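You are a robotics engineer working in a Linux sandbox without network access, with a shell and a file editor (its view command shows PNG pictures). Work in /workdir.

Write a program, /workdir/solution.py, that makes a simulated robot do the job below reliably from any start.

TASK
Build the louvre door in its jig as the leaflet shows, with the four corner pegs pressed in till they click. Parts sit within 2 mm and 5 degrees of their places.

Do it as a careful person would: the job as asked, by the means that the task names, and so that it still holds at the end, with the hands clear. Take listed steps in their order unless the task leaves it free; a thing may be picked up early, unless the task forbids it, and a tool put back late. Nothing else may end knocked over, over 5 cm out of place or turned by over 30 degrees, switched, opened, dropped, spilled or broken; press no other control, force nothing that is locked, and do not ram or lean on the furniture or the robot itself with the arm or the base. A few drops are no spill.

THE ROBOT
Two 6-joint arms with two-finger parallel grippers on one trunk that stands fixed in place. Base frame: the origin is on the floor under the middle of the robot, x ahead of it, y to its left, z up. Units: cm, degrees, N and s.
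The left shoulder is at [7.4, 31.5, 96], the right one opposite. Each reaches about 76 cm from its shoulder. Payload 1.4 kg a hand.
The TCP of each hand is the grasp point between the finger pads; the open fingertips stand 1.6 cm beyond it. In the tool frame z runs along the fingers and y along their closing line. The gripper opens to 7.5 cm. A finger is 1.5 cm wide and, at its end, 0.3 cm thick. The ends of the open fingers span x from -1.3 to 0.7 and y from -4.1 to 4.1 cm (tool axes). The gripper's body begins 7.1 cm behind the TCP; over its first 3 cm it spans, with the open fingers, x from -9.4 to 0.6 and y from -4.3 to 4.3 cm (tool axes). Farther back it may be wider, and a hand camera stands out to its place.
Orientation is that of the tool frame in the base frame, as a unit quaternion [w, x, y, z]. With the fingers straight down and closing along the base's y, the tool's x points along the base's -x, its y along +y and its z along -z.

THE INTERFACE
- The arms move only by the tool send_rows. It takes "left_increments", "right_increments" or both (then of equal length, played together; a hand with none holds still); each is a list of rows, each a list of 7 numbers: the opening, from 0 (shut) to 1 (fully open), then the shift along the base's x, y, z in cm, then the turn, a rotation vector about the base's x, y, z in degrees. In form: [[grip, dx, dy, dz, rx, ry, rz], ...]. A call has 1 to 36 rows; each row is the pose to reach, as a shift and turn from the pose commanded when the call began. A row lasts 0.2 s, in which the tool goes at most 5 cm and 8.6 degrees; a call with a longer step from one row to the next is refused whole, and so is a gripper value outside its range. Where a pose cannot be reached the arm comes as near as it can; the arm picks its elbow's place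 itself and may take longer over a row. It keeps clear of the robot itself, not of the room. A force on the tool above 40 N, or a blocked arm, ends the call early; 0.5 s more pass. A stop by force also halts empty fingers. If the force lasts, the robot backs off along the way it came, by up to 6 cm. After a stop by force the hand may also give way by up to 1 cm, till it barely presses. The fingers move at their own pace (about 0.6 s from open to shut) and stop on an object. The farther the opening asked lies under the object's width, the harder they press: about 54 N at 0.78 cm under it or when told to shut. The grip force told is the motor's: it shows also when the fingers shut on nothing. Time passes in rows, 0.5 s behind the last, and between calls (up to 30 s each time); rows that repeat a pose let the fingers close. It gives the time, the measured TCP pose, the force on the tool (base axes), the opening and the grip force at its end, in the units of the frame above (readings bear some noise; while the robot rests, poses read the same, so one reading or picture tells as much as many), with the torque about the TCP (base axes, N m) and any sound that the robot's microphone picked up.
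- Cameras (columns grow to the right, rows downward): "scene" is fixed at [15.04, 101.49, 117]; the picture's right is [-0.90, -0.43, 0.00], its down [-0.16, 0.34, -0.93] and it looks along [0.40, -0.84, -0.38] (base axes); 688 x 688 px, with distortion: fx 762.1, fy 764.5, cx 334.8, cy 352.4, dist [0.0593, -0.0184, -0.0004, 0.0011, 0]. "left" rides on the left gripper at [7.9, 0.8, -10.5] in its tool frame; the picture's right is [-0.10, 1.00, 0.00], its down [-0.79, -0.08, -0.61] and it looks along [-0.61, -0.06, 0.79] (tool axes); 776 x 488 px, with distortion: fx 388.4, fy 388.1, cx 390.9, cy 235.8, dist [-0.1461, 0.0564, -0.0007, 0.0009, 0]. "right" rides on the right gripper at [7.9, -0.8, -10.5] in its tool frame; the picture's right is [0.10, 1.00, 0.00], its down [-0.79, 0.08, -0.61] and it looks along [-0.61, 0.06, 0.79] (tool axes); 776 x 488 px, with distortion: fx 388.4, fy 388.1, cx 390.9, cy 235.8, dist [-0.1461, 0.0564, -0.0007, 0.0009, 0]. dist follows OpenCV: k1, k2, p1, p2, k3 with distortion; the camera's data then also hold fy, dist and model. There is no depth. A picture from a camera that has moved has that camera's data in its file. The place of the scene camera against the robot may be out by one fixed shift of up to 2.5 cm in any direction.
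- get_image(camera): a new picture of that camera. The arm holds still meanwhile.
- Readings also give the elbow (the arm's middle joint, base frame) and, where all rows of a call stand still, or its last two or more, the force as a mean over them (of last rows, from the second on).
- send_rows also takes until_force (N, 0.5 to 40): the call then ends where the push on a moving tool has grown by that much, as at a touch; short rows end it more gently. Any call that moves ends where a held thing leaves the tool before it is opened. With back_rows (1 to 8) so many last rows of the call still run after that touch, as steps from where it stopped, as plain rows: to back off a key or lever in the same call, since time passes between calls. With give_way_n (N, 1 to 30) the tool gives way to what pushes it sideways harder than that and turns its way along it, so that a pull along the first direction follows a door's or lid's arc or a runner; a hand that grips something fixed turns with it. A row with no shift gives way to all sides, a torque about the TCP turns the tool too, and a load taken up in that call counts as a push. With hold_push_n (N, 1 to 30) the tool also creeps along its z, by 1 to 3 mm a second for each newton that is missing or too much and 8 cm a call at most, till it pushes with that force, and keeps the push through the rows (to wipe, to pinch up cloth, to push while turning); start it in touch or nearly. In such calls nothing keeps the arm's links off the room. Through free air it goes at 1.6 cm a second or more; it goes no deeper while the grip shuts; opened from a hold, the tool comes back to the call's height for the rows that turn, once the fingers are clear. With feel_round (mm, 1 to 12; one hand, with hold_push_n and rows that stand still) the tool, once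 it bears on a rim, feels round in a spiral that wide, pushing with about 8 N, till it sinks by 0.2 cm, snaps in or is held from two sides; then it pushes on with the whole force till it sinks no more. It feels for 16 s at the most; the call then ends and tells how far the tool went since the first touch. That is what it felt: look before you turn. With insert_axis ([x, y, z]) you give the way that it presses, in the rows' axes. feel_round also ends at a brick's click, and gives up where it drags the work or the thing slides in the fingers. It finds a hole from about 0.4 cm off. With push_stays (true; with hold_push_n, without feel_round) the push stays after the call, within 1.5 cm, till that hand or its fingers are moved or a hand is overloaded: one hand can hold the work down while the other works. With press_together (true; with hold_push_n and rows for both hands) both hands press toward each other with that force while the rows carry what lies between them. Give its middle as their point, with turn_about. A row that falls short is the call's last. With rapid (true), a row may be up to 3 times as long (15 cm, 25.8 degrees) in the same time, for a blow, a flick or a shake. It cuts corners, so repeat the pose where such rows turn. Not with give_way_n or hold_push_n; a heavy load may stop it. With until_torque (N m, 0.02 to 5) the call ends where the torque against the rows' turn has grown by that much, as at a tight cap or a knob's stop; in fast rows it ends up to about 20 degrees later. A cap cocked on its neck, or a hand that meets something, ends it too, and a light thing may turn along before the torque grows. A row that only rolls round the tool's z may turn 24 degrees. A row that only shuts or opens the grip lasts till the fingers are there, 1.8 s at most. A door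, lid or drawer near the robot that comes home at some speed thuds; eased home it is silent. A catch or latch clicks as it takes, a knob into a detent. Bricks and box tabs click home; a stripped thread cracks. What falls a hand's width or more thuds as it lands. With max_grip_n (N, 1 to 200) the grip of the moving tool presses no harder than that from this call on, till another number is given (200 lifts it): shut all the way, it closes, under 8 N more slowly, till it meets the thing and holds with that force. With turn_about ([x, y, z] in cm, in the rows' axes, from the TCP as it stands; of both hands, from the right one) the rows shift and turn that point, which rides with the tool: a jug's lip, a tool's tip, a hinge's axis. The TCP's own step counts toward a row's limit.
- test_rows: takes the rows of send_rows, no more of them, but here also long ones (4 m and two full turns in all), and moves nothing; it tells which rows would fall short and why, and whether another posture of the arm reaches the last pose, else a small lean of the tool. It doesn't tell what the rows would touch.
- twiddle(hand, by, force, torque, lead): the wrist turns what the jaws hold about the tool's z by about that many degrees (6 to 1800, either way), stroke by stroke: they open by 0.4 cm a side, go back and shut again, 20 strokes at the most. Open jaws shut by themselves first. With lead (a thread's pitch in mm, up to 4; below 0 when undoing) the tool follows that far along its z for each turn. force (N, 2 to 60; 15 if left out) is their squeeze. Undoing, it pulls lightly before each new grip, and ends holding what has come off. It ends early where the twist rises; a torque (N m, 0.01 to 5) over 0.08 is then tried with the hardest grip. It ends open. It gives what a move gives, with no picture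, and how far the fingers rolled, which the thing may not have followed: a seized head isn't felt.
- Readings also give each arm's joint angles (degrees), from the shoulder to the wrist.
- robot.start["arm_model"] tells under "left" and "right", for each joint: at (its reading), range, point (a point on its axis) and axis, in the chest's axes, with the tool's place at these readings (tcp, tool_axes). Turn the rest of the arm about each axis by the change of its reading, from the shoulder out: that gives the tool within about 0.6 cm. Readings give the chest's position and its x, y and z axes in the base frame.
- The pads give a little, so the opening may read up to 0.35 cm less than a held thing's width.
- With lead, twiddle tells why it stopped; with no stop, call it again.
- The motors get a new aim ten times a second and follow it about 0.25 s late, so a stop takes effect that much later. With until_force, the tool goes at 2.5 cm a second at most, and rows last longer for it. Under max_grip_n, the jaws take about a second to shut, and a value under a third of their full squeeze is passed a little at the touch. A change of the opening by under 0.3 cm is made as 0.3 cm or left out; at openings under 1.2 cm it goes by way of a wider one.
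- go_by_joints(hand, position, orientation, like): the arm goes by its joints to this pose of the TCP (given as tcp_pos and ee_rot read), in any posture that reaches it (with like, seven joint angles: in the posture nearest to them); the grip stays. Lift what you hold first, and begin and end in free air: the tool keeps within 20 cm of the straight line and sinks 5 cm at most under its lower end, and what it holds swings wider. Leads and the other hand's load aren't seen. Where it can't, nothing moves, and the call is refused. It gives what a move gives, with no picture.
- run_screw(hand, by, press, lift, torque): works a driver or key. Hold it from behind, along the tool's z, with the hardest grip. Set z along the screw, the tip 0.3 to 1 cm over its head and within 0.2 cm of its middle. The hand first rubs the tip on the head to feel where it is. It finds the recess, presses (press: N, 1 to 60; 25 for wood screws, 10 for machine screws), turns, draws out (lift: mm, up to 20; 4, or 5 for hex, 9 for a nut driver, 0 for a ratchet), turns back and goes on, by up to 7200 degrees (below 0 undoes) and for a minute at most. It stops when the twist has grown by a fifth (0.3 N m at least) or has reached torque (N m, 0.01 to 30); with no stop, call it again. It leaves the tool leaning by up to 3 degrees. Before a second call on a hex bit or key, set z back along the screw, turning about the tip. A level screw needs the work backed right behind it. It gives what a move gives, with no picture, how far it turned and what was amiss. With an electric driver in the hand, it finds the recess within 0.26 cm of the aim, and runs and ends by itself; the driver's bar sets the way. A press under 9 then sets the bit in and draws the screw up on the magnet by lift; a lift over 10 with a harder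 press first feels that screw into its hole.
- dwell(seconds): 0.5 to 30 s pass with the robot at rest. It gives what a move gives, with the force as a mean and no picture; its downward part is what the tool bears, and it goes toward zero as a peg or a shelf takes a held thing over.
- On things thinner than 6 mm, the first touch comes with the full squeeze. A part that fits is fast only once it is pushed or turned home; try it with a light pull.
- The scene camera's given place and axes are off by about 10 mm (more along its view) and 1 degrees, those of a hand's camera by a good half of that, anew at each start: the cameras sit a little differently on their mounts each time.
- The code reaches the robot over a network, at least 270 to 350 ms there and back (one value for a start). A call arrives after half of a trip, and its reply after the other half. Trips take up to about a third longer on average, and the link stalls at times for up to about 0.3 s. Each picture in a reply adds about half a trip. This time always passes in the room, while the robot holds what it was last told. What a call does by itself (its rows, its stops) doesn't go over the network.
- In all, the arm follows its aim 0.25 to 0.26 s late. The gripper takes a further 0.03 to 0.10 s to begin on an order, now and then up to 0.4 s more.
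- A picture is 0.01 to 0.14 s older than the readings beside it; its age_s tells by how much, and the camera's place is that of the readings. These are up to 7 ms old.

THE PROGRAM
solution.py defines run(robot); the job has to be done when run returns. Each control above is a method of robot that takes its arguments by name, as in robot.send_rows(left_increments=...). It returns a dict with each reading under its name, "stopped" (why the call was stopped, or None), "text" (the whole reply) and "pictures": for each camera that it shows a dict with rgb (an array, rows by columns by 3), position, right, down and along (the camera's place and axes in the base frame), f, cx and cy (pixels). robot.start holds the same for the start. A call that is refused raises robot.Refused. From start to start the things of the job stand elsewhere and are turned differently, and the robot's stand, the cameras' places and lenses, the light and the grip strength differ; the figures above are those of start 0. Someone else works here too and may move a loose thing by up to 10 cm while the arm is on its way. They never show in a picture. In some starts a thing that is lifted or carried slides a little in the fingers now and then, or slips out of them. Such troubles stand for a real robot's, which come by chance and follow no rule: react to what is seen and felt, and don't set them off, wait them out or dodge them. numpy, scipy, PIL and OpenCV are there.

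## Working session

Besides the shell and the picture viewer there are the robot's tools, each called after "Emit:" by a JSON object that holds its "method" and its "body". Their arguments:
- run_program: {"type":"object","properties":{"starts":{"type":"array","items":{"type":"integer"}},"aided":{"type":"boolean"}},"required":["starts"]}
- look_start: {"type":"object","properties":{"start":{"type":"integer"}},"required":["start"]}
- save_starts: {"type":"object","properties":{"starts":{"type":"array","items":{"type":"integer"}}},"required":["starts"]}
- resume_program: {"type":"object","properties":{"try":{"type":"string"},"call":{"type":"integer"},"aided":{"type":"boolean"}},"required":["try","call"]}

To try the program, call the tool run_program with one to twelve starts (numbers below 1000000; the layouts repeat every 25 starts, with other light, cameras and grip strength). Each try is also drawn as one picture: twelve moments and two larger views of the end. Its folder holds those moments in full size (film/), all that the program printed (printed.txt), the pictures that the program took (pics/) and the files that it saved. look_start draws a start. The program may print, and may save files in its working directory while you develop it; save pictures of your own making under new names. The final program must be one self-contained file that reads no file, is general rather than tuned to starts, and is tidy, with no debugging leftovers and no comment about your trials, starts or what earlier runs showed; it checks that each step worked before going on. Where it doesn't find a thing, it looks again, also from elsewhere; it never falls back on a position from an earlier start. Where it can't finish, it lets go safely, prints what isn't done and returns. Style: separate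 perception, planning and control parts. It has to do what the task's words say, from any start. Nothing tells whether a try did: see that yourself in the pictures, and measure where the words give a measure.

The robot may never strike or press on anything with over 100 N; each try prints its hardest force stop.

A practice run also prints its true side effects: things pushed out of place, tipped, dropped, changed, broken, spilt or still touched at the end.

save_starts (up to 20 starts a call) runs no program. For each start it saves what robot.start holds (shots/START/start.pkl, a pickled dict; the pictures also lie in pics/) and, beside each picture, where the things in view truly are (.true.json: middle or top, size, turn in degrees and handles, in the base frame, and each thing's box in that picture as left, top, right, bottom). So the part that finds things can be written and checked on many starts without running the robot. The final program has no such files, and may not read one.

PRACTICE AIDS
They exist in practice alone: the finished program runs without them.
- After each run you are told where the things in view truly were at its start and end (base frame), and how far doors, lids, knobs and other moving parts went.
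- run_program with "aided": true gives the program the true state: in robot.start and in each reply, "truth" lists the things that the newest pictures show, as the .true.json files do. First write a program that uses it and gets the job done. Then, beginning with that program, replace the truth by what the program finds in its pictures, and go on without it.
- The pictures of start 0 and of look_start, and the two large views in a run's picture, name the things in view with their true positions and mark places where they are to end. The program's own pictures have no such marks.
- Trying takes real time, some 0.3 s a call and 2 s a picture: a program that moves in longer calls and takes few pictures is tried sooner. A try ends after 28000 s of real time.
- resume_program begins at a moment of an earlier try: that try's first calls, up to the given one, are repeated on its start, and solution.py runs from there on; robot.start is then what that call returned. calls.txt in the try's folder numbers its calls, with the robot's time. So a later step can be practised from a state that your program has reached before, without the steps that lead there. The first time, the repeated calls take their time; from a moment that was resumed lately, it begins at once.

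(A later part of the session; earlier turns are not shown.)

```bash
cd /workdir && cat src/j_handler.py src/i_scout.py
```

```text
# ======================================================================================
# Control: taking, laying down, inserting and pressing parts, and shifting the jig
# ======================================================================================

class Lost(Trouble):
    """A part is not where it should be."""

    def __init__(self, kind, near):
        super().__init__(f"a {kind.name} was lost")
        self.kind, self.near = kind, near


class Handler:
    def __init__(self, rig, scout):
        self.rig, self.scout, self.scene = rig, scout, rig.scene

    def pick(self, plan):
        """Take the part and lift it; from then on plan.held is its pose in the tool frame."""
        scene, part, kind = self.scene, plan.part, plan.part.kind
        away = part.way_out
        arm = self.rig.go(plan.hand, shift(*away * HOVER) @ part.pose @ inverse(plan.held), plan.opening)
        place = scene.sight_close(arm.look(), part, scene.obstacles(part))
        scene.parts.remove(part)
        if place is None and not part.sought:
            raise Lost(kind, part.pose[:3, 3])
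        part.pose = part.pose if place is None else place
        tool = part.pose @ inverse(plan.held)
        above = shift(*away * (kind.grip_depth + 0.5)) @ tool
        arm.move(above)
        arm.settle(above, tolerance=0.18)
        on_ground = kind is PEG or away is UP and tilt(part.pose) > 20
        if on_ground:
            arm.move(shift(z=-0.45) @ tool, step=0.5)
        else:
            arm.move(tool, step=0.8)
            arm.settle(tool, tolerance=0.2, tries=2)
        LOG("    at grip", to_twist(inverse(tool) @ arm.tool))  # dev
        if on_ground and kind is STRIP or plan.roll and kind is SLAT:
            arm.grip(0, max_grip_n=4)
            LOG(f"    light width {arm.width:.2f}", to_twist(inverse(tool) @ arm.tool))  # dev
        plan.held = centred(kind, inverse(arm.tool) @ part.pose)
        if plan.roll and kind is SLAT:
            arm.move(shift(*away * 1.6) @ tool, step=0.4)
        arm.grip(0, max_grip_n=200)
        if abs(arm.width - plan.width + 0.12) > 0.3:
            LOG(f"    width {arm.width:.2f}")  # dev
            scene.failed_grips.append(tool)
            arm.grip(max(plan.opening, arm.width + 0.6))
            arm.move(shift(*away * HOVER) @ tool)
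            raise Lost(kind, part.pose[:3, 3])
        scene.load = plan
        scene.vacated.setdefault(kind, part.pose)
        arm.move(shift(*away * HOVER) @ tool, step=1.2)
        if kind is not PEG and scene.over_jig(part.pose):
            part.pose = spare_place(scene, plan)
        self.check_load()

    def check_load(self):
        load = self.scene.load
        arm = self.rig.arms[load.hand]
        if arm.width < load.width - 0.4:
            self.scene.load = None
            raise Lost(load.part.kind, (arm.tool @ load.held)[:3, 3])

    def carry(self, tool):
        """Bring the held part to this pose of the tool, and see how it sits in the fingers; gives a picture from there."""
        scene, load = self.scene, self.scene.load
        arm = self.rig.go(load.hand, shift(z=1.0) @ tool @ shift(1.0, 0.6, 0))
        before = arm.look()
        arm.move(tool)
        view = arm.look()
        self.check_load()
        load.has_slid |= scene.sight_load(view.in_common(before))
        return view

    def hand_over(self, seat):
        """Let the other hand take the held part, in a way that suits this seat."""
        scene, load = self.scene, self.scene.load
        plan = plan_hand_over(scene, load, seat)
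        if plan is None:
            self.put_back()
            raise Trouble(f"the {seat.name} cannot be handed over")
        LOG("== hand over", round(plan.cost, 1), plan.part.pose[:3, 3], (plan.part.pose @ inverse(load.held))[:3, 2], (plan.part.pose @ inverse(plan.held))[:3, 2], "held", plan.held[:3, 3], plan.held[:3, 0])  # dev
        self.carry(plan.part.pose @ inverse(load.held))
        giver, taker = self.rig.arms[load.hand], self.rig.arms[plan.hand]
        part = Part(seat.kind, giver.tool @ load.held, spread(0.7, 0.7, 0.7, 3, 3, 3))
        others, tool = gripper_blocks(load.width).moved(giver.tool), part.pose @ inverse(plan.held)
        self.rig.busy.add(plan.hand)
        taker.travel(tool @ shift(z=-DRAW_BACK), scene.obstacles() + others + part.blocks, None, plan.opening)
        for back in (HOVER + 2, HOVER - 1):
            taker.move(tool @ shift(z=-back))
            place = scene.sight_close(taker.look(), part, others.moved(part.pose @ inverse(giver.tool @ load.held)))
            if place is None:
                taker.move(tool @ shift(z=-DRAW_BACK))
                raise Trouble(f"the {seat.name} is not seen in the other hand")
            part.pose, part.cov, tool = place, spread(0.1, 0.1, 0.1, 1, 1, 1), place @ inverse(plan.held)
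        taker.settle(tool @ shift(z=-2.2), tolerance=0.18)
        taker.move(tool, step=0.8)
        taker.settle(tool, tolerance=0.2, tries=2)
        plan.held = centred(seat.kind, inverse(taker.tool) @ part.pose)
        LOG("    at grip", to_twist(inverse(tool) @ taker.tool))  # dev
        taker.grip(0, max_grip_n=200)
        taken = abs(taker.width - plan.width + 0.12) < 0.3
        leaver = giver if taken else taker
        leaver.grip(leaver.width + 1.6)
        leaver.move(leaver.tool @ shift(z=-DRAW_BACK))
        if not taken:
            raise Trouble(f"the other hand did not get hold of the {seat.name}")
        plan.part.pose, scene.load = spare_place(scene, plan), plan
        self.check_load()

    def sight_target(self, tool, sure):
        """Look at the held part and at the door from this pose; gives the picture and the jig's pose as it shows it."""
        view = self.carry(tool)
        return view, self.scout.sight_jig(view, 0.5 if sure else 0.7)

    def release(self, away):
        """Ease off, open and draw back this way."""
        load, self.scene.load = self.scene.load, None
        arm = self.rig.arms[load.hand]
        tool = arm.tool
        arm.move(tool)
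        arm.grip(load.width + (0.5 if load.part.kind is SLAT else 1.2))
        arm.move(shift(*away * HOVER) @ tool, step=1.0)
        return arm.look()

    def lay_down(self, place):
        """Put the held part down with this pose, and see how it has come to lie."""
        load, kind = self.scene.load, self.scene.load.part.kind
        arm = self.rig.go(load.hand, shift(z=HOVER / 2) @ place @ inverse(load.held))
        arm.settle(shift(z=HOVER / 2) @ place @ inverse(load.held))
        arm.move(shift(z=-0.35) @ place @ inverse(load.held), step=0.7)
        self.check_load()
        view = self.release(UP)
        part = Part(kind, place, carry_spread(spread(0.4, 0.8, 0.04, 0.5, 0.5, 1 + 10 / kind.size[0]), pose(matrix=place[:3, :3].T @ level(place)[:3, :3])))
        fit = self.scene.follow(part, [view], self.scene.obstacles())
        LOG(f"    laid v{view.number}", fit and (fit.count, round(fit.share, 2), to_twist(inverse(place) @ fit.pose)))  # dev
        if fit is None:
            raise Lost(kind, place[:3, 3])
        self.scene.add(part)

    def relay(self, sure):
        """Lay the held part on the jig's panel."""
        load = self.scene.load
        _, jig = self.sight_target(shift(z=HOVER) @ self.scene.jig @ load.target @ inverse(load.held), sure)
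        self.lay_down(jig @ load.target)

    def put_back(self):
        """Put the held part down where it was taken."""
        load = self.scene.load
        self.carry(shift(z=HOVER) @ load.part.pose @ inverse(load.held))
        self.lay_down(load.part.pose)

    def insert(self, sure):
        """Lead the held part into its seat and let go of it there."""
        scene, load = self.scene, self.scene.load
        seat, kind = load.seat, load.part.kind

        def home():
            return seat.turned_like(seat.pose, load.target)

        def stations(jig):
            return jig @ seat.stations(home() @ inverse(load.held))

        def off():  # dev
            t, p = jig @ home(), arm.tool @ load.held  # dev
            s = (jig @ seat.pose)[:3, :3]  # dev
            return np.r_[s.T @ (p[:3, 3] - t[:3, 3]), s.T @ rotvec(p[:3, :3] @ t[:3, :3].T)]  # dev

        arm = self.rig.arms[load.hand]
        for _ in range(1 if kind is SLAT else 2):  # a slat that hangs up swivels in the fingers, and has to be taken anew
            view, jig = self.sight_target(shift(z=1.0) @ stations(scene.jig)[0], sure)
            scene.sight_guides(view, jig, seat)
            above, *onward = path = stations(jig)
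            if load.has_slid and not all(map(arm.reaches, path)):
                break
            arm.move(above, step=0.8)
            arm.settle(above, apply(load.held, kind.corners), tolerance=0.15)
            LOG("   above  ", off())  # dev
            for tool in onward:
                if not arm.move(tool, step=0.4):
                    break
                LOG("   station", off())  # dev
            self.check_load()
            shown, away = scene.sight_strained(arm.look()), jig[:3, :3] @ seat.way_out
            LOG("   DEPTH", seat.name, round(seat.height_of(inverse(jig) @ arm.tool @ load.held), 2), shown is not None and round(seat.height_of(inverse(shown) @ arm.tool @ load.held), 2))  # dev
            if kind is not SLAT: shown = None  # dev
            if seat.height_of(inverse(jig if shown is None else shown) @ arm.tool @ load.held) < 0.45:
                seat.note(seat.pose)
                return self.release(away)
            arm.move(shift(*away * ((above - arm.tool)[:3, 3] @ away + 1)) @ arm.tool, step=0.8)
        self.put_back()
        raise Trouble(f"the {seat.name} does not go in")

    def press(self, point):
        """Press on a point of the door with the shut fingertips; gives a picture from there and whether it clicked."""
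        scene = self.scene
        hand, tool = next(press_poses(scene, point), (None, None))
        if hand is None:
            raise Trouble("the place to press on is out of reach")
        arm = self.rig.go(hand, shift(z=3) @ scene.jig @ tool, opening=0)
        tool = self.scout.sight_jig(arm.look()) @ tool
        arm.move(shift(z=0.7) @ tool)
        arm.settle(shift(z=0.7) @ tool)
        clicked = arm.press(tool)
        arm.move(arm.tool, step=1.0)
        arm.move(shift(z=3) @ tool, step=1.0)
        return arm.look(), clicked

    def shift_jig(self, goal, tolerance=1.0):
        """Slide the jig on its mat, stroke by stroke."""
        scene = self.scene
        for _ in range(7):
            LOG("   jig", scene.jig[:2, 3], round(heading(scene.jig), 1), "miss", round(jig_miss(scene.jig, goal), 1))  # dev
            if jig_miss(scene.jig, goal) < tolerance:
                return
            hand, tool, opening, end = plan_haul(scene, goal, [hand for hand in HANDS if self.rig.carried(hand) is None])
            arm = self.rig.go(hand, shift(z=HOVER) @ scene.jig @ tool, opening)
            jig = scene.sight_jig(arm.look())
            if jig is not None:
                arm.move(shift(z=2) @ jig @ tool)
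                arm.settle(shift(z=2) @ jig @ tool)
                arm.move(jig @ tool, step=0.8)
                arm.settle(jig @ tool, tolerance=0.2, tries=2)
                arm.grip(0, max_grip_n=200)
                held = inverse(arm.tool) @ jig
                arm.haul(end @ inverse(jig @ tool) @ arm.tool)
                scene.calibration.forget_jig(arm.tool @ held)
                arm.grip(opening)
                arm.move(shift(z=HOVER) @ arm.tool, step=1.0)
            self.scout.find_jig(hand)


# ======================================================================================
# Control: both arms, and looking round with them
# ======================================================================================

class Rig:
    """The two arms over the bench; only one of them works at a time."""

    def __init__(self, robot):
        self.scene = Scene(Calibration())
        self.arms = {hand: Arm(robot, hand, self.scene.calibration) for hand in HANDS}
        self.busy = set(HANDS)

    def carried(self, hand):
        load = self.scene.load
        return load.points if load and load.hand == hand else None

    def go(self, hand, tool, opening=NARROW):
        """Bring a hand to this pose, with the other one out of the way."""
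        self.park(OTHER[hand])
        self.busy.add(hand)
        self.arms[hand].travel(tool, self.scene.obstacles(), self.carried(hand), opening)
        return self.arms[hand]

    def park(self, hand):
        if hand in self.busy:
            tool = shift(26, 48 * SIDE[hand], 96) @ pointing(20 * SIDE[hand], 10)
            self.arms[hand].travel(tool, self.scene.obstacles(), self.carried(hand), NARROW)
            self.busy.remove(hand)

    def look_at(self, hand, target, distance, yaw, pitch=0.0, roll=0.0):
        obstacles = self.scene.obstacles()
        for tool in viewpoints(target, distance, yaw, pitch, roll):
            if tool[2, 3] > 81 and joint_room(backward(hand, tool)) > 0 and self.arms[hand].reaches(tool) \
                    and clearance(tool, NARROW, obstacles, self.carried(hand)) > 2.5:
                return self.go(hand, tool).look()
        raise Trouble("no place to look from")


# How each kind of part is laid out for the job: the kinds that look alike, their rolls, the heights of their tops.
LAID_OUT = {
    "right": [((RAIL, LEFT_STILE, RIGHT_STILE), (0,), (77.7, 76.8)), ((TRAY,), (0,), (75.9,))],
    "left": [((STRIP,), (0, 180, 40, -40), (76.9, 76, 75)), ((SLAT,), (0,), (77.7,))],
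}
# Where to look for them: the place from the jig, the distance, yaw and pitch.
STATIONS = {
    "right": ((-15, -22, 34, 0), (0, -22, 34, 0), (14, -22, 34, 0, 10), (14, -45, 34, 0, 10),
              (0, -45, 34, 0), (-15, -45, 34, 0), (0, -36, 32, 80), (0, -22, 28, 80, 10)),
    "left": ((-10, 32, 34, 0), (6, 32, 34, 0), (0, 44, 32, -80), (0, 25, 30, -80)),
}


PEG_STATIONS = ((-15, -27, 26, 0), (-4, -27, 26, 0), (7, -27, 26, 0), (17, -27, 26, 0, 10), (17, -48, 26, 0, 10),
                (7, -48, 26, 0), (-4, -48, 26, 0), (-15, -48, 26, 0), (-14, -40, 26, 80), (-14, -24, 26, 80))


class Scout:
    """Finds things by looking round with the hands' cameras."""

    def __init__(self, rig):
        self.rig, self.scene = rig, rig.scene
        self.first_jig = None

    def calibrate(self):
        """Find the cameras on the hands, the jig, and the errors of both arms."""
        for hand, arm in self.rig.arms.items():
            wide = (arm.robot.start["pictures"][hand], arm.width)
            self.rig.park(hand)
            arm.find_camera([wide, (arm.look().picture, arm.width)])
        self.find_jig()
        self.scene.keep_off_leaflet()
        for hand in ("right", "left"):
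            side = SIDE[hand]
            for x, y, distance, yaw, pitch, roll in ((-4, 0, 30, -25, 10, 0), (-5, 4, 27, -90, 10, -20), (4, 4, 25, -85, 20, 30),
                                                     (-3, 0, 26, 10, 30, 0), (-8, 6, 24, 40, -5, 0)):
                target = self.scene.jig[:3, 3] + (x, y * side, 0)
                view = self.rig.look_at(hand, target, distance, yaw * side, pitch, roll * side)
                jig = self.scene.sight_jig(view)
                if jig is None:
                    self.find_jig(hand)
                else:
                    self.scene.weigh_corners(view, jig)
        if self.scene.red_at_foot < 0:
            self.scene.calibration.state[-1] += 180
        self.first_jig = self.scene.jig

    def find_jig(self, hand=None):
        """Look for the jig from high up: with this hand where it last was, then all over the bench's middle."""
        places = [(hand, *self.scene.jig[:2, 3] - (3, 0))] if hand else []
        for by, x, y in places + [("right", 44, 2), ("left", 40, 10), ("right", 32, -10), ("left", 52, 20), ("right", 52, -15)]:
            view = self.rig.look_at(by, (x, y, JIG_FLOOR), 36, -25 * SIDE[by], 5)
            if self.scene.find_jig(view, [self.scene.jig] if hand else []) is not None:
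                return
        raise Trouble("the jig was not found")

    def sight_jig(self, view, least_share=0.5):
        """The jig's pose as this picture shows it; if it isn't there, it is looked for and the step has to begin anew."""
        jig = self.scene.sight_jig(view, least_share)
        if jig is None:
            self.find_jig(view.hand)
            raise Trouble("the jig had to be found anew")
        return jig

    def pictures(self, hand, stations):
        views = []
        for x, y, *how in stations:
            with contextlib.suppress(Trouble):
                views.append(self.rig.look_at(hand, (max(x, 26 if abs(how[1]) < 45 else 20), y, 76), *how))
        return views

    def survey(self, hand):
        """Note the parts that lie on this hand's side of the jig."""
        x0, y0 = self.first_jig[:2, 3]
        views = self.pictures(hand, [(x0 + x, y0 + y, *how) for x, y, *how in STATIONS[hand]])
        for kinds, rolls, heights in LAID_OUT[hand]:
            self.scene.discover(views, kinds, rolls, heights)

    def survey_pegs(self):
        """Pegs are small and have the bench's colour: look from low down, and closely at whatever may be one."""
        x0, y0 = self.first_jig[:2, 3]
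        views = self.pictures("right", [(x0 + x, y0 + y, *how) for x, y, *how in PEG_STATIONS])
        checked, missing = [], self.scene.missing(PEG)
        for guess in self.scene.likely(views, (PEG,), (0,), (75.4,), True):
            if guess.looks and guess.merit > -8 and len(checked) < missing + 3 and not any(map(guess.overlaps, checked)):
                part = Part(PEG, guess.pose, spread(0.3, 0.3, 0.4, 0.01, 9, 6))
                close = self.pictures("right", [(*guess.pose[:2, 3], 19, yaw, -5) for yaw in (-15, 60)])
                self.scene.follow(part, close, self.scene.obstacles())
                LOG("   peg?", guess.pose[:3, 3], round(guess.share, 2), guess.looks, round(guess.merit), "->", part.pose[:3, 3], round(part.share, 2), part.looks, [v.number for v in close])  # dev
                checked.append(part)
        for part in sorted(checked, key=lambda part: -part.merit)[:missing]:
            if part.share > PEG.least_share:
                self.scene.add(part)

    def survey_anew(self, kind):
        """Forget where the loose parts of this kind were seen, and look for them again."""
        self.scene.parts = [part for part in self.scene.parts if part.kind is not kind]
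        if kind is PEG:
            self.survey_pegs()
        else:
            self.survey("left" if kind in (SLAT, STRIP) else "right")

    def search(self, kind, near):
        """Look for a part of this kind round the place where it last was; it may lie in any way, on anything."""
        x, y = near[:2]
        hand = HANDS[int(y < 0)]
        for stations in (((0, 0, 30, 0), (0, 0, 28, -70 * SIDE[hand], 10), (0, 0, 24, -30 * SIDE[hand], 15)),
                         ((-9, 9, 30, 0), (9, 9, 30, 0), (9, -9, 30, 0), (-9, -9, 30, 0), (0, 0, 36, 20 * SIDE[hand]))):
            views = self.pictures(hand, [(x + dx, y + dy, *how) for dx, dy, *how in stations])
            if self.scene.discover_stray(views, kind):
                return
```

```bash
cd /workdir && cat src/f_planning.py
```

```text
# ======================================================================================
# Planning: clearances, routes, viewpoints
# ======================================================================================

HOVER, DRAW_BACK = 4.5, 10.0
FINGERTIPS = shift(z=FINGER_TIP)
UNDER_CHEST = CHEST + CHEST.moved(shift(z=-4.5))


def pointing(yaw=0.0, pitch=0.0, roll=0.0):
    """Fingers down with the camera on the -x side; a positive pitch lowers the camera's side."""
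    return turn(z=yaw) @ turn(x=roll) @ turn(y=180 - pitch)


@functools.cache
def gripper_cloud(opening):
    """Balls that cover the gripper, its camera and the wrist: x, y, z and radius, in the tool frame."""
    balls = []
    along, rear, thick = np.array(FINGER_SECTIONS)[::-1].T
    for z in (1.6, 1.1, 0.6, 0.0, -0.6, -1.2, -2, -3, -4, -5, -6.1):
        back, out = np.interp(z, along, rear), np.interp(z, along, thick)
        balls += [(x, side * (opening / 2 + y), z, 0.05 * (FINGER_TIP - z))
                  for x in np.linspace(back, FINGER_FRONT, 4) for y in (0, out) for side in BOTH]
    balls += [(x, y, z, 0.7) for x in (0.4, -3, -6, -9.2) for y in (-4.2, 0, 4.2) for z in (-7.2, -10)]
    balls += [(-4.4, 0, -13, 3.6), (-4.4, 0, -17, 5.5), (1, 0, -12, 1.0), (4.5, 0, -11.5, 1.2), (8.3, 0, -11, 2.1)]
    return np.array(balls)


def gripper_blocks(opening):
    """Boxes that cover the gripper, its camera and the wrist, in the tool frame."""
    blocks = Blocks.box((-9.6, -4.8, -22), (1, 4.8, -6.1)) + Blocks.box((0, -2, -13.5), (10.5, 2, -9))
    along, rear, thick = np.array(FINGER_SECTIONS)[::-1].T
    for side, z in itertools.product(BOTH, np.arange(-6.1, 1, 1.1)):
        blocks += Blocks.box((np.interp(z, along, rear), side * opening / 2, z),
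                             (FINGER_FRONT, side * (opening / 2 + np.interp(z, along, thick)), z + 1.1))
    return blocks


def clearance(tool, opening, obstacles, load=None):
    """The least gap between the obstacles and the gripper, or the points that it carries."""
    balls = gripper_cloud(round(opening, 1))
    if load is not None:
        balls = np.vstack([balls, np.c_[load, np.zeros(len(load))]])
    return (obstacles.near(tool[:3, 3], 26).distance(apply(tool, balls[:, :3])) - balls[:, 3]).min()


def working_gap(scene, hand, tool, opening, obstacles):
    """The clearance at a pose that is come to from above; the robot keeps off its chest by what its motors read."""
    gap = clearance(tool, opening, obstacles)
    if gap > 0 and clearance(tool, opening, UNDER_CHEST) < 4:
        return min(gap, clearance(scene.calibration.as_read(hand, tool), opening, UNDER_CHEST) - 0.8)
    return gap


def joint_path(hand, stations, step=3.5, swing=6.0):
    """Tool poses, one to a row, that pass through these joint angles."""
    path = []
    for start, end in zip(stations, stations[1:]):
        probes = [forward(hand, joints) for joints in np.linspace(start, end, 7)]
        moves = np.array([to_twist(inverse(a) @ b) for a, b in zip(probes, probes[1:])])
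        rows = 6 * max(np.linalg.norm(moves[:, :3], axis=1).max() / step,
                       np.linalg.norm(moves[:, 3:], axis=1).max() / swing)
        path += [forward(hand, joints) for joints in np.linspace(start, end, int(rows) + 2)[1:]]
    return path


def routes(hand, start, end):
    """Ways from one pose to another, from the shortest to the widest."""
    def raised(tool, height, inward):
        joints = backward(hand, shift(z=height) @ tool)
        joints += np.array([0, -1, 1, 0, 0, 0]) * (inward + max(0, 28 - joints[2]) / 2)
        return np.clip(joints, JOINT_LOW + 2, JOINT_HIGH - 2)

    first, last = backward(hand, start), backward(hand, end)
    yield joint_path(hand, [first, last])
    for height, inward in ((2, 0), (4, 0), (7, 0), (5, 6), (10, 0), (10, 10), (14, 20)):
        yield joint_path(hand, [first, raised(start, height, inward), raised(end, height, inward), last])


def viewpoints(target, distance, yaw, pitch=0.0, roll=0.0):
    """Tool poses whose camera sees the target above the fingertips, from the wanted one outward."""
    options = sorted(itertools.product(range(0, -181, -15), BOTH, range(-30, 51, 5), (1, 0.85, 0.7, 1.2)),
                     key=lambda o: (o[0] / 35) ** 2 + ((o[2] - pitch) / 15) ** 2 + ((o[3] - 1) / 0.2) ** 2)
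    for aside, side, dip, share in options:
        eye_line = shift(*(share * distance * rot(y=-22) @ (0, 0, -1) - (7.9, 0, -10.5)))
        yield pose(target) @ pointing(yaw + side * aside, dip, roll) @ eye_line


# ======================================================================================
# Planning: how to take a part so that it can be put where it is wanted
# ======================================================================================

@dataclasses.dataclass
class Plan:
    cost: float
    hand: str
    part: Part
    held: np.ndarray        # the part's pose in the tool frame
    width: float
    opening: float
    roll: float             # of the fingers against the part, as they meet it
    target: np.ndarray = None  # the part's pose in the jig's frame; none if it is to be handed over
    seat: Seat = None       # none if the part is only to be laid down
    has_slid: bool = False

    @property
    def points(self):
        return apply(self.held, np.vstack([self.part.kind.corners, self.part.kind.shape.points[::3]]))


def rest_frames(part):
    """Frames in the part whose z points up and whose y crosses it, each with the half width and the half height."""
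    length, width, depth = part.kind.size
    if part.kind is not PEG:
        quarter = max(range(4), key=lambda k: (part.pose @ turn(x=90 * k))[2, 2] + 0.3 * (k == 0))
        return [(part.pose @ turn(x=90 * quarter) @ end, *((depth, width) if quarter % 2 else (width, depth)))
                for end in END_FOR_END]
    if abs(part.pose[2, 0]) > 0.7:
        return [(pose(part.pose[:3, 3], rot(z=yaw)), width, length) for yaw in range(0, 360, 15)]
    lying = part.pose @ turn(x=np.degrees(np.arctan2(-part.pose[2, 1], part.pose[2, 2])))
    return [(lying @ turn(z=yaw), length if yaw % 180 else width, depth) for yaw in range(0, 360, 90)]


def grip_choices(kind, width, height, for_seat):
    """The pitches, the slants (roll and yaw) and the shifts along the part with which it may be met.

    A slat or a peg may be met at a slant; it turns square to the fingers as they shut.
    A lying peg is stood up by taking it with the hand leaning one way, and leaning the hand the other way.
    """
    pitches, square = range(-40, 41, 5), [(0, 0)]
    if kind is not PEG:
        rolls = (0, 10, -10, 20, -20, 27, -27, 33, -33) if width < 0.4 else (0,)
        flat_slat = kind is SLAT and width > 0.4
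        return () if flat_slat and for_seat else pitches, [(roll, 0) for roll in rolls], (0, -1.5, -3, -4.5, 1.2)
    if height > 1:
        return pitches, square, (0,)
    if for_seat:
        return (37, 41, 45) if width < 1 else (), square, (0.45,)
    if width > 1:
        return range(-30, 31, 5), square, (0, 0.35, -0.35)
    return pitches, list(itertools.product((0, 12, -12, 24, -24), (0, 25, -25))), (0, 0.8, -0.8)


def grips(part, seat):
    """Ways to take the part from above, for this seat or for none.

    Each entry is one pose of the part in the shut fingers, with its width and the ways to come by it: cost, tool pose, roll.
    """
    kind, for_seat = part.kind, seat is not None
    for frame, width, height in rest_frames(part):
        pitches, slants, changes = grip_choices(kind, width, height, for_seat)
        lowest = max(height - (seat or kind).grip_depth, 0.03 - height)
        ground = frame[2, 3] - height - (width * abs(frame[2, 1]) if kind is STRIP else 0)
        pivot = frame @ shift(z=0 if kind is PEG else (lowest + height) / 2)
        swings = np.array([pivot @ turn(z=yaw) @ turn(x=roll) @ inverse(pivot) for roll, yaw in slants])
        tips = np.array([(x, y * (width + 0.7), FINGER_TIP, 1) for x in (FINGER_FRONT, FINGER_REAR) for y in BOTH])
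        for pitch, change in itertools.product(pitches, changes):
            corner = max(FINGER_FRONT * np.sin(np.radians(pitch)), FINGER_REAR * np.sin(np.radians(pitch)))
            square = frame @ shift(-kind.grip_offset - change, 0, lowest + corner) @ pointing(0, pitch) @ inverse(FINGERTIPS)
            tools = swings @ square
            tools[:, 2, 3] += np.maximum(0, ground + 0.03 - (tools[:, 2] @ tips.T).min(1))
            cost = ((pitch + 5) / 20) ** 2 + (change / min(1.5, kind.size[0] / 2.5)) ** 2 + (kind is PEG and width > 1)
            if kind is PEG and for_seat and height < 1:
                cost = (45 - pitch) / 8
            yield inverse(square) @ part.pose, 2 * width, cost + np.abs(slants) @ (1 / 4, 1 / 6), tools, np.array(slants)[:, 0]


def reach_costs(calibration, hand, tools):
    """The cost of working near the joints' limits at these poses and just above them."""
    room = np.minimum(calibration.room(hand, tools), calibration.room(hand, shift(z=3) @ tools))
    stretch = np.linalg.norm(tools[..., :3, 3] - arm_base(hand), axis=-1) / 300
    return np.where((room > 3) & (tools[..., 2, 2] < -0.5), (np.maximum(14 - room, 0) / 5) ** 2 + stretch, np.inf)


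def gap_cost(gap):
    return np.inf if gap < 0.02 else 8 * max(0, 0.45 - gap)


def picks(scene, part, hand, seat, obstacles):
    """For each pose of the part in the shut fingers, the best way to come by it; the plans have no target yet."""
    for hold, width, costs, tools, rolls in grips(part, seat):
        costs, best = costs + reach_costs(scene.calibration, hand, tools), None
        for failed in scene.failed_grips:
            costs += 4 * np.exp(-np.square((tools - failed) / (0.35, 0.35, 0.35, 3)).sum((1, 2)))
        for k in np.argsort(costs):
            if costs[k] >= (best.cost if best else np.inf):
                break
            gaps = [(working_gap(scene, hand, tools[k], width + 2 * margin, obstacles), margin) for margin in (0.7, 0.5, 0.3)]
            gap, margin = max(gaps, key=lambda entry: min(entry[0] + 0.1, entry[1]))
            if (cost := costs[k] + gap_cost(gap)) < (best.cost if best else np.inf):
                best = Plan(cost, hand, part, inverse(tools[k]) @ part.pose, width, width + 2 * margin, rolls[k])
        if best:
            yield best, hold


def best_delivery(scene, hand, options, targets, extras, seat, obstacles, limit=np.inf):
    """The best of these ways to take a part, with the best of these poses in the jig's frame to bring it to; or None."""
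    if not options:
        return None
    best, places = None, np.array(targets)[None] @ inverse(np.array([hold for _, hold in options]))[:, None]
    total = reach_costs(scene.calibration, hand, scene.jig @ places) / (2 if seat else 1)
    total += np.array([plan.cost for plan, _ in options])[:, None] + extras
    for k, t in np.transpose(np.unravel_index(np.argsort(total, None)[:3000], total.shape)):
        plan = options[k][0]
        if total[k, t] >= limit:
            break
        gap = working_gap(scene, hand, scene.jig @ places[k, t], plan.width + 0.6, obstacles)
        cost = total[k, t] + gap_cost(gap + 0.8 * (plan.part.kind is SLAT))
        if seat and cost < limit:
            cost += reach_costs(scene.calibration, hand, scene.jig @ seat.stations(places[k, t])[:2]).max()
        if cost < limit:
            best, limit = dataclasses.replace(plan, cost=cost, target=targets[t], seat=seat), cost
    return best


def best_plan(scene, part, targets, extras=0, seat=None, without=()):
    """The best way to move a part to one of these poses in the jig's frame with one grip, or None."""
    obstacles, best = scene.obstacles(part, *without), None
    for hand in HANDS:
        options = list(picks(scene, part, hand, seat, obstacles))
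        best = best_delivery(scene, hand, options, targets, extras, seat, obstacles, best.cost if best else np.inf) or best
    return best


def plan_to_seat(scene, part, seat, without=()):
    """The camera comes very low when a lying peg is taken for its seat; only over the jig is that known to be safe.

    A strip that leans on its dowels can be held by a corner only.
    """
    risk = 12 * (part.kind is PEG and not scene.over_jig(part.pose))
    risk += 10 * (part.kind is STRIP and tilt(part.pose) > 20)
    return best_plan(scene, part, seat.poses, risk, seat, without)


def meeting_costs(calibration, hand, tools):
    """The cost of meeting the other hand at these poses, from straight behind them and with the wrist on its own side."""
    room = np.minimum(calibration.room(hand, tools), calibration.room(hand, tools @ shift(z=-DRAW_BACK)))
    wrists = tools[:, :3, 3] - tools[:, :3, :3] @ WRIST_TO_TCP
    fine = (room > 6) & (wrists[:, 1] * SIDE[hand] > 7) & (wrists[:, 0] > 24) & (wrists[:, 2] > 92)
    return np.where(fine, (np.maximum(25 - room, 0) / 12) ** 2 + (1 + tools[:, 2, 2]) / 2, np.inf)


def plan_hand_over(scene, load, seat):
    """The other hand's plan to take a held part over in the air and bring it to this seat, or None."""
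    kind, taker, giver = load.part.kind, OTHER[load.hand], gripper_blocks(load.width + 1.6)
    places = np.tile(np.eye(4), (12000, 1, 1))
    places[:, :3, :3] = Rotation.random(len(places), random_state=0).as_matrix()
    places[:, :3, 3] = RANDOM.uniform((32, -5, 94), (44, 5, 100), (len(places), 3))
    giving = meeting_costs(scene.calibration, load.hand, places @ inverse(load.held))
    places, giving, options = places[giving < np.inf], giving[giving < np.inf], []
    for (grip, width, costs, _, _), same in itertools.product(grips(Part(kind, np.eye(4), None), seat), kind.symmetries[::2]):
        hold = grip @ same
        gap = min(clearance(load.held @ inverse(hold) @ shift(z=-back), width + 1.8, giver) for back in (0, 2, HOVER))
        if costs[0] < 5 and gap > 0.5 and len(places):
            total = costs[0] + giving + meeting_costs(scene.calibration, taker, places @ inverse(hold)) + max(0, 1.5 - gap)
            options.append((Plan(total.min(), taker, Part(kind, places[total.argmin()], None), hold, width, width + 1.8, 0), hold))
    return best_delivery(scene, taker, options, seat.poses, 0, seat, scene.obstacles(load.part))


def plans_by_hand_over(scene, part, seat):
    """Ways to take a part so that the other hand can take it over."""
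    for hand in HANDS:
        options = sorted(picks(scene, part, hand, None, scene.obstacles(part)), key=lambda option: option[0].cost)
        for plan, hold in options[:12:4]:
            if onward := plan_hand_over(scene, dataclasses.replace(plan, held=hold), seat):
                yield dataclasses.replace(plan, cost=plan.cost + onward.cost + 3)
                break


def spare_place(scene, load):
    """A place to put down a part that can't go back to where it was taken: where the first slat or the first stile lay."""
    kind = load.part.kind
    if kind is SLAT:
        places = [scene.vacated[SLAT]]
    else:
        first, place = next(iter(scene.vacated.items()))
        places = [level(place, place[2, 3] - first.size[2] - kind.shape.points[:, 2].min()) @ shift(x) @ turn(z=yaw)
                  for x in (-5, 0, 5) for yaw in (0, 15, -15)]
    places = np.array([place @ same for place in places for same in kind.symmetries])
    return places[np.argmin(reach_costs(scene.calibration, load.hand, places @ inverse(load.held)))]


def resting_places(kind):
    """Where a part can be laid down on the jig's panel for a new grip."""
    if kind is PEG:
        return [shift(x, y, PANEL + PegShape.RADIUS) @ turn(z=yaw)
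                for x in (-6, -2, 2, 6) for y in (-3.5, 0, 3.5) for yaw in range(0, 180, 30)]
    if kind in (RAIL, LEFT_STILE, RIGHT_STILE):
        return [shift(x, y, PANEL + kind.size[2]) @ end
                for x in (0, 1.5, -1.5) for y in (0, 3.5, -3.5) for end in END_FOR_END[:3 - len(kind.symmetries)]]
    return []


def ways_on(scene, seat):
    """The poses in which a part for this seat can be laid down, and the cost of the way on from each of them."""
    kind, others = seat.kind, scene.known(seat.kind)
    obstacles, ways = scene.obstacles(*others), []
    for place in resting_places(kind):
        resting = Part(kind, scene.jig @ place, None)
        if obstacles.distance(apply(shift(z=0.5) @ resting.pose, kind.corners)).min() > 0.35 \
                and (plan := plan_to_seat(scene, resting, seat, others)):
            ways += [(place @ same, plan.cost + 1.2) for same in kind.symmetries]
    return zip(*ways) if ways else ((), ())


def plan_next(scene, seat):
    """The next move for this seat; a part that lies on the jig comes first, since it is in the way."""
    parts = scene.known(seat.kind)
    return plan_move(scene, seat, [part for part in parts if scene.over_jig(part.pose)]) or plan_move(scene, seat, parts)


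def plan_move(scene, seat, parts):
    """The cheapest move that brings one of these parts to this seat, or on its way there."""
    for pushed_aside in ((), parts) if seat.kind is PEG else ((),):
        plans = [plan for part in parts if (plan := plan_to_seat(scene, part, seat, pushed_aside))]
        if parts and min((plan.cost for plan in plans), default=np.inf) > (6 if seat.kind is PEG else 2):
            targets, onward = ways_on(scene, seat)
            plans += [plan for part in parts if targets and (plan := best_plan(scene, part, targets, onward, None, pushed_aside))]
        if seat.kind is not PEG and min((plan.cost for plan in plans), default=np.inf) > 9:
            plans += [plan for part in parts[:3] for plan in plans_by_hand_over(scene, part, seat)]
        if plans:
            return min(plans, key=lambda plan: plan.cost)
    return None


def centred(kind, held):
    """A part's pose in the tool frame once the fingers have shut on it."""
    across = max(held[:3, :3].T, key=lambda axis: abs(axis[1]))
    if kind is PEG and abs(held[1, 0]) < 0.7:
        across = np.cross(held[:3, 0], np.cross((0, 1, 0), held[:3, 0]))
    swing = Rotation.align_vectors([(0, 1, 0)], [across * np.sign(across[1])])[0].as_matrix()
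    square = shift(z=1) @ pose(matrix=swing) @ shift(z=-1) @ held
    return shift(y=-square[1, 3]) @ square


# ======================================================================================
# Planning: pressing, and shifting the jig
# ======================================================================================

def press_poses(scene, point):
    """Hands and tool poses in the jig's frame, best first, whose shut fingertips bear on this point of it."""
    options = list(itertools.product(range(0, 360, 15), range(0, 46, 5)))
    tools = np.array([shift(*point) @ pointing(yaw, pitch) @ inverse(FINGERTIPS) for yaw, pitch in options])
    costs = [((np.array(options)[:, 1] - 5) / 12) ** 2 + reach_costs(scene.calibration, hand, scene.jig @ tools)
             + reach_costs(scene.calibration, hand, shift(z=-4) @ scene.jig @ tools) for hand in HANDS]
    obstacles = scene.obstacles()
    for h, k in np.transpose(np.unravel_index(np.argsort(costs, None), np.shape(costs))):
        if costs[h][k] < np.inf and working_gap(scene, HANDS[h], shift(z=2) @ scene.jig @ tools[k], 0, obstacles) > 1.2:
            yield HANDS[h], tools[k]


def jig_handles(scene):
    """Where the jig can be held: frames in it whose y crosses the handle at the fingertips, and the handle's width."""
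    stiles, rails, _, _, strips = scene.steps
    handles = [(shift(15.19 * end, 9.3 * side, 0.2) @ turn(z=90), 1.19) for end in BOTH for side in BOTH]
    handles += [(seat.taken @ shift(x, 0, 0.2), 3.6) for seat in stiles if seat.taken is not None for x in (-7, 0)]
    handles += [(seat.taken @ shift(z=z), 3.6) for seat in rails if seat.taken is not None for z in (-0.3, 0.5)]
    return [(frame @ end, width) for frame, width in handles for end in END_FOR_END]


def working_place(scene, first_jig, seat):
    """The nearest place for the jig at which the arms reach this seat, and it can't tip over the bench's edge.

    Where the red corners are the far ones, the slats lean away from the robot: the jig is set askew for them.
    """
    x, y = scene.jig[:2, 3]
    square = 180 * round(heading(scene.jig) / 180)
    if square and seat.kind is SLAT:
        return shift(40.5, first_jig[1, 3] + 0.5, JIG_FLOOR) @ turn(z=square + 24)
    nearest, farthest = 36.7, min(39.8 + abs(y) / 3, 42.6)
    if seat.kind in (SLAT, STRIP) or seat.kind is PEG and (scene.jig @ seat.pose)[0, 3] < x:
        nearest = max([nearest, first_jig[0, 3] - 9] + [tray.pose[0, 3] - 9 for tray in scene.known(TRAY)])
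    if seat.kind in (SLAT, STRIP):
        nearest, farthest = max(nearest, 39.6 * (seat.kind is SLAT)), 44
    return shift(max(min(x, farthest), nearest), y, JIG_FLOOR) @ turn(z=square + np.clip(heading(scene.jig) - square, -4, 4))


def jig_miss(place, goal):
    corners = [(16 * end, 13 * side, 0) for end in BOTH for side in BOTH]
    return np.linalg.norm(apply(place, corners) - apply(goal, corners), axis=1).max()


def plan_haul(scene, goal, hands):
    """The stroke that brings the jig nearest to the goal: hand, tool pose in the jig's frame, opening, last tool pose."""
    obstacles, strokes = scene.obstacles(), []
    for (frame, width), pitch, share in itertools.product(jig_handles(scene), (0, -15, 15, 30), (1, 0.55)):
        tool = frame @ shift(z=0.012 * abs(pitch)) @ pointing(0, pitch) @ inverse(FINGERTIPS)
        start, end = scene.jig @ tool, between(scene.jig, goal, share) @ tool
        lever, way = np.cross((0, 0, 1), (start - scene.jig)[:3, 3]), (end - start)[:3, 3]
        slide = np.linalg.solve(np.eye(3) + np.outer(lever, lever) / 15 ** 2, way)
        yaw = np.degrees(lever @ slide / 15 ** 2)
        miss = jig_miss(shift(*slide) @ scene.jig @ turn(z=yaw), goal)
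        strokes += [(miss + abs(pitch) / 40 - frame[2, 3] * (frame[2, 3] < 1.5) / 5
                     + reach_costs(scene.calibration, hand, np.array([start, end])).sum() / 3, hand, tool, width, end)
                    for hand in hands]
    for cost, hand, tool, width, end in sorted(strokes, key=lambda stroke: stroke[0]):
        for margin in (0.6, 0.25):
            if cost < np.inf and working_gap(scene, hand, scene.jig @ tool, width + 2 * margin, obstacles) > 0.05 \
                    and working_gap(scene, hand, end, width + 2 * margin, scene.fixtures) > 0.5:
                return hand, tool, width + 2 * margin, end
    raise Trouble("the jig cannot be held anywhere")
```

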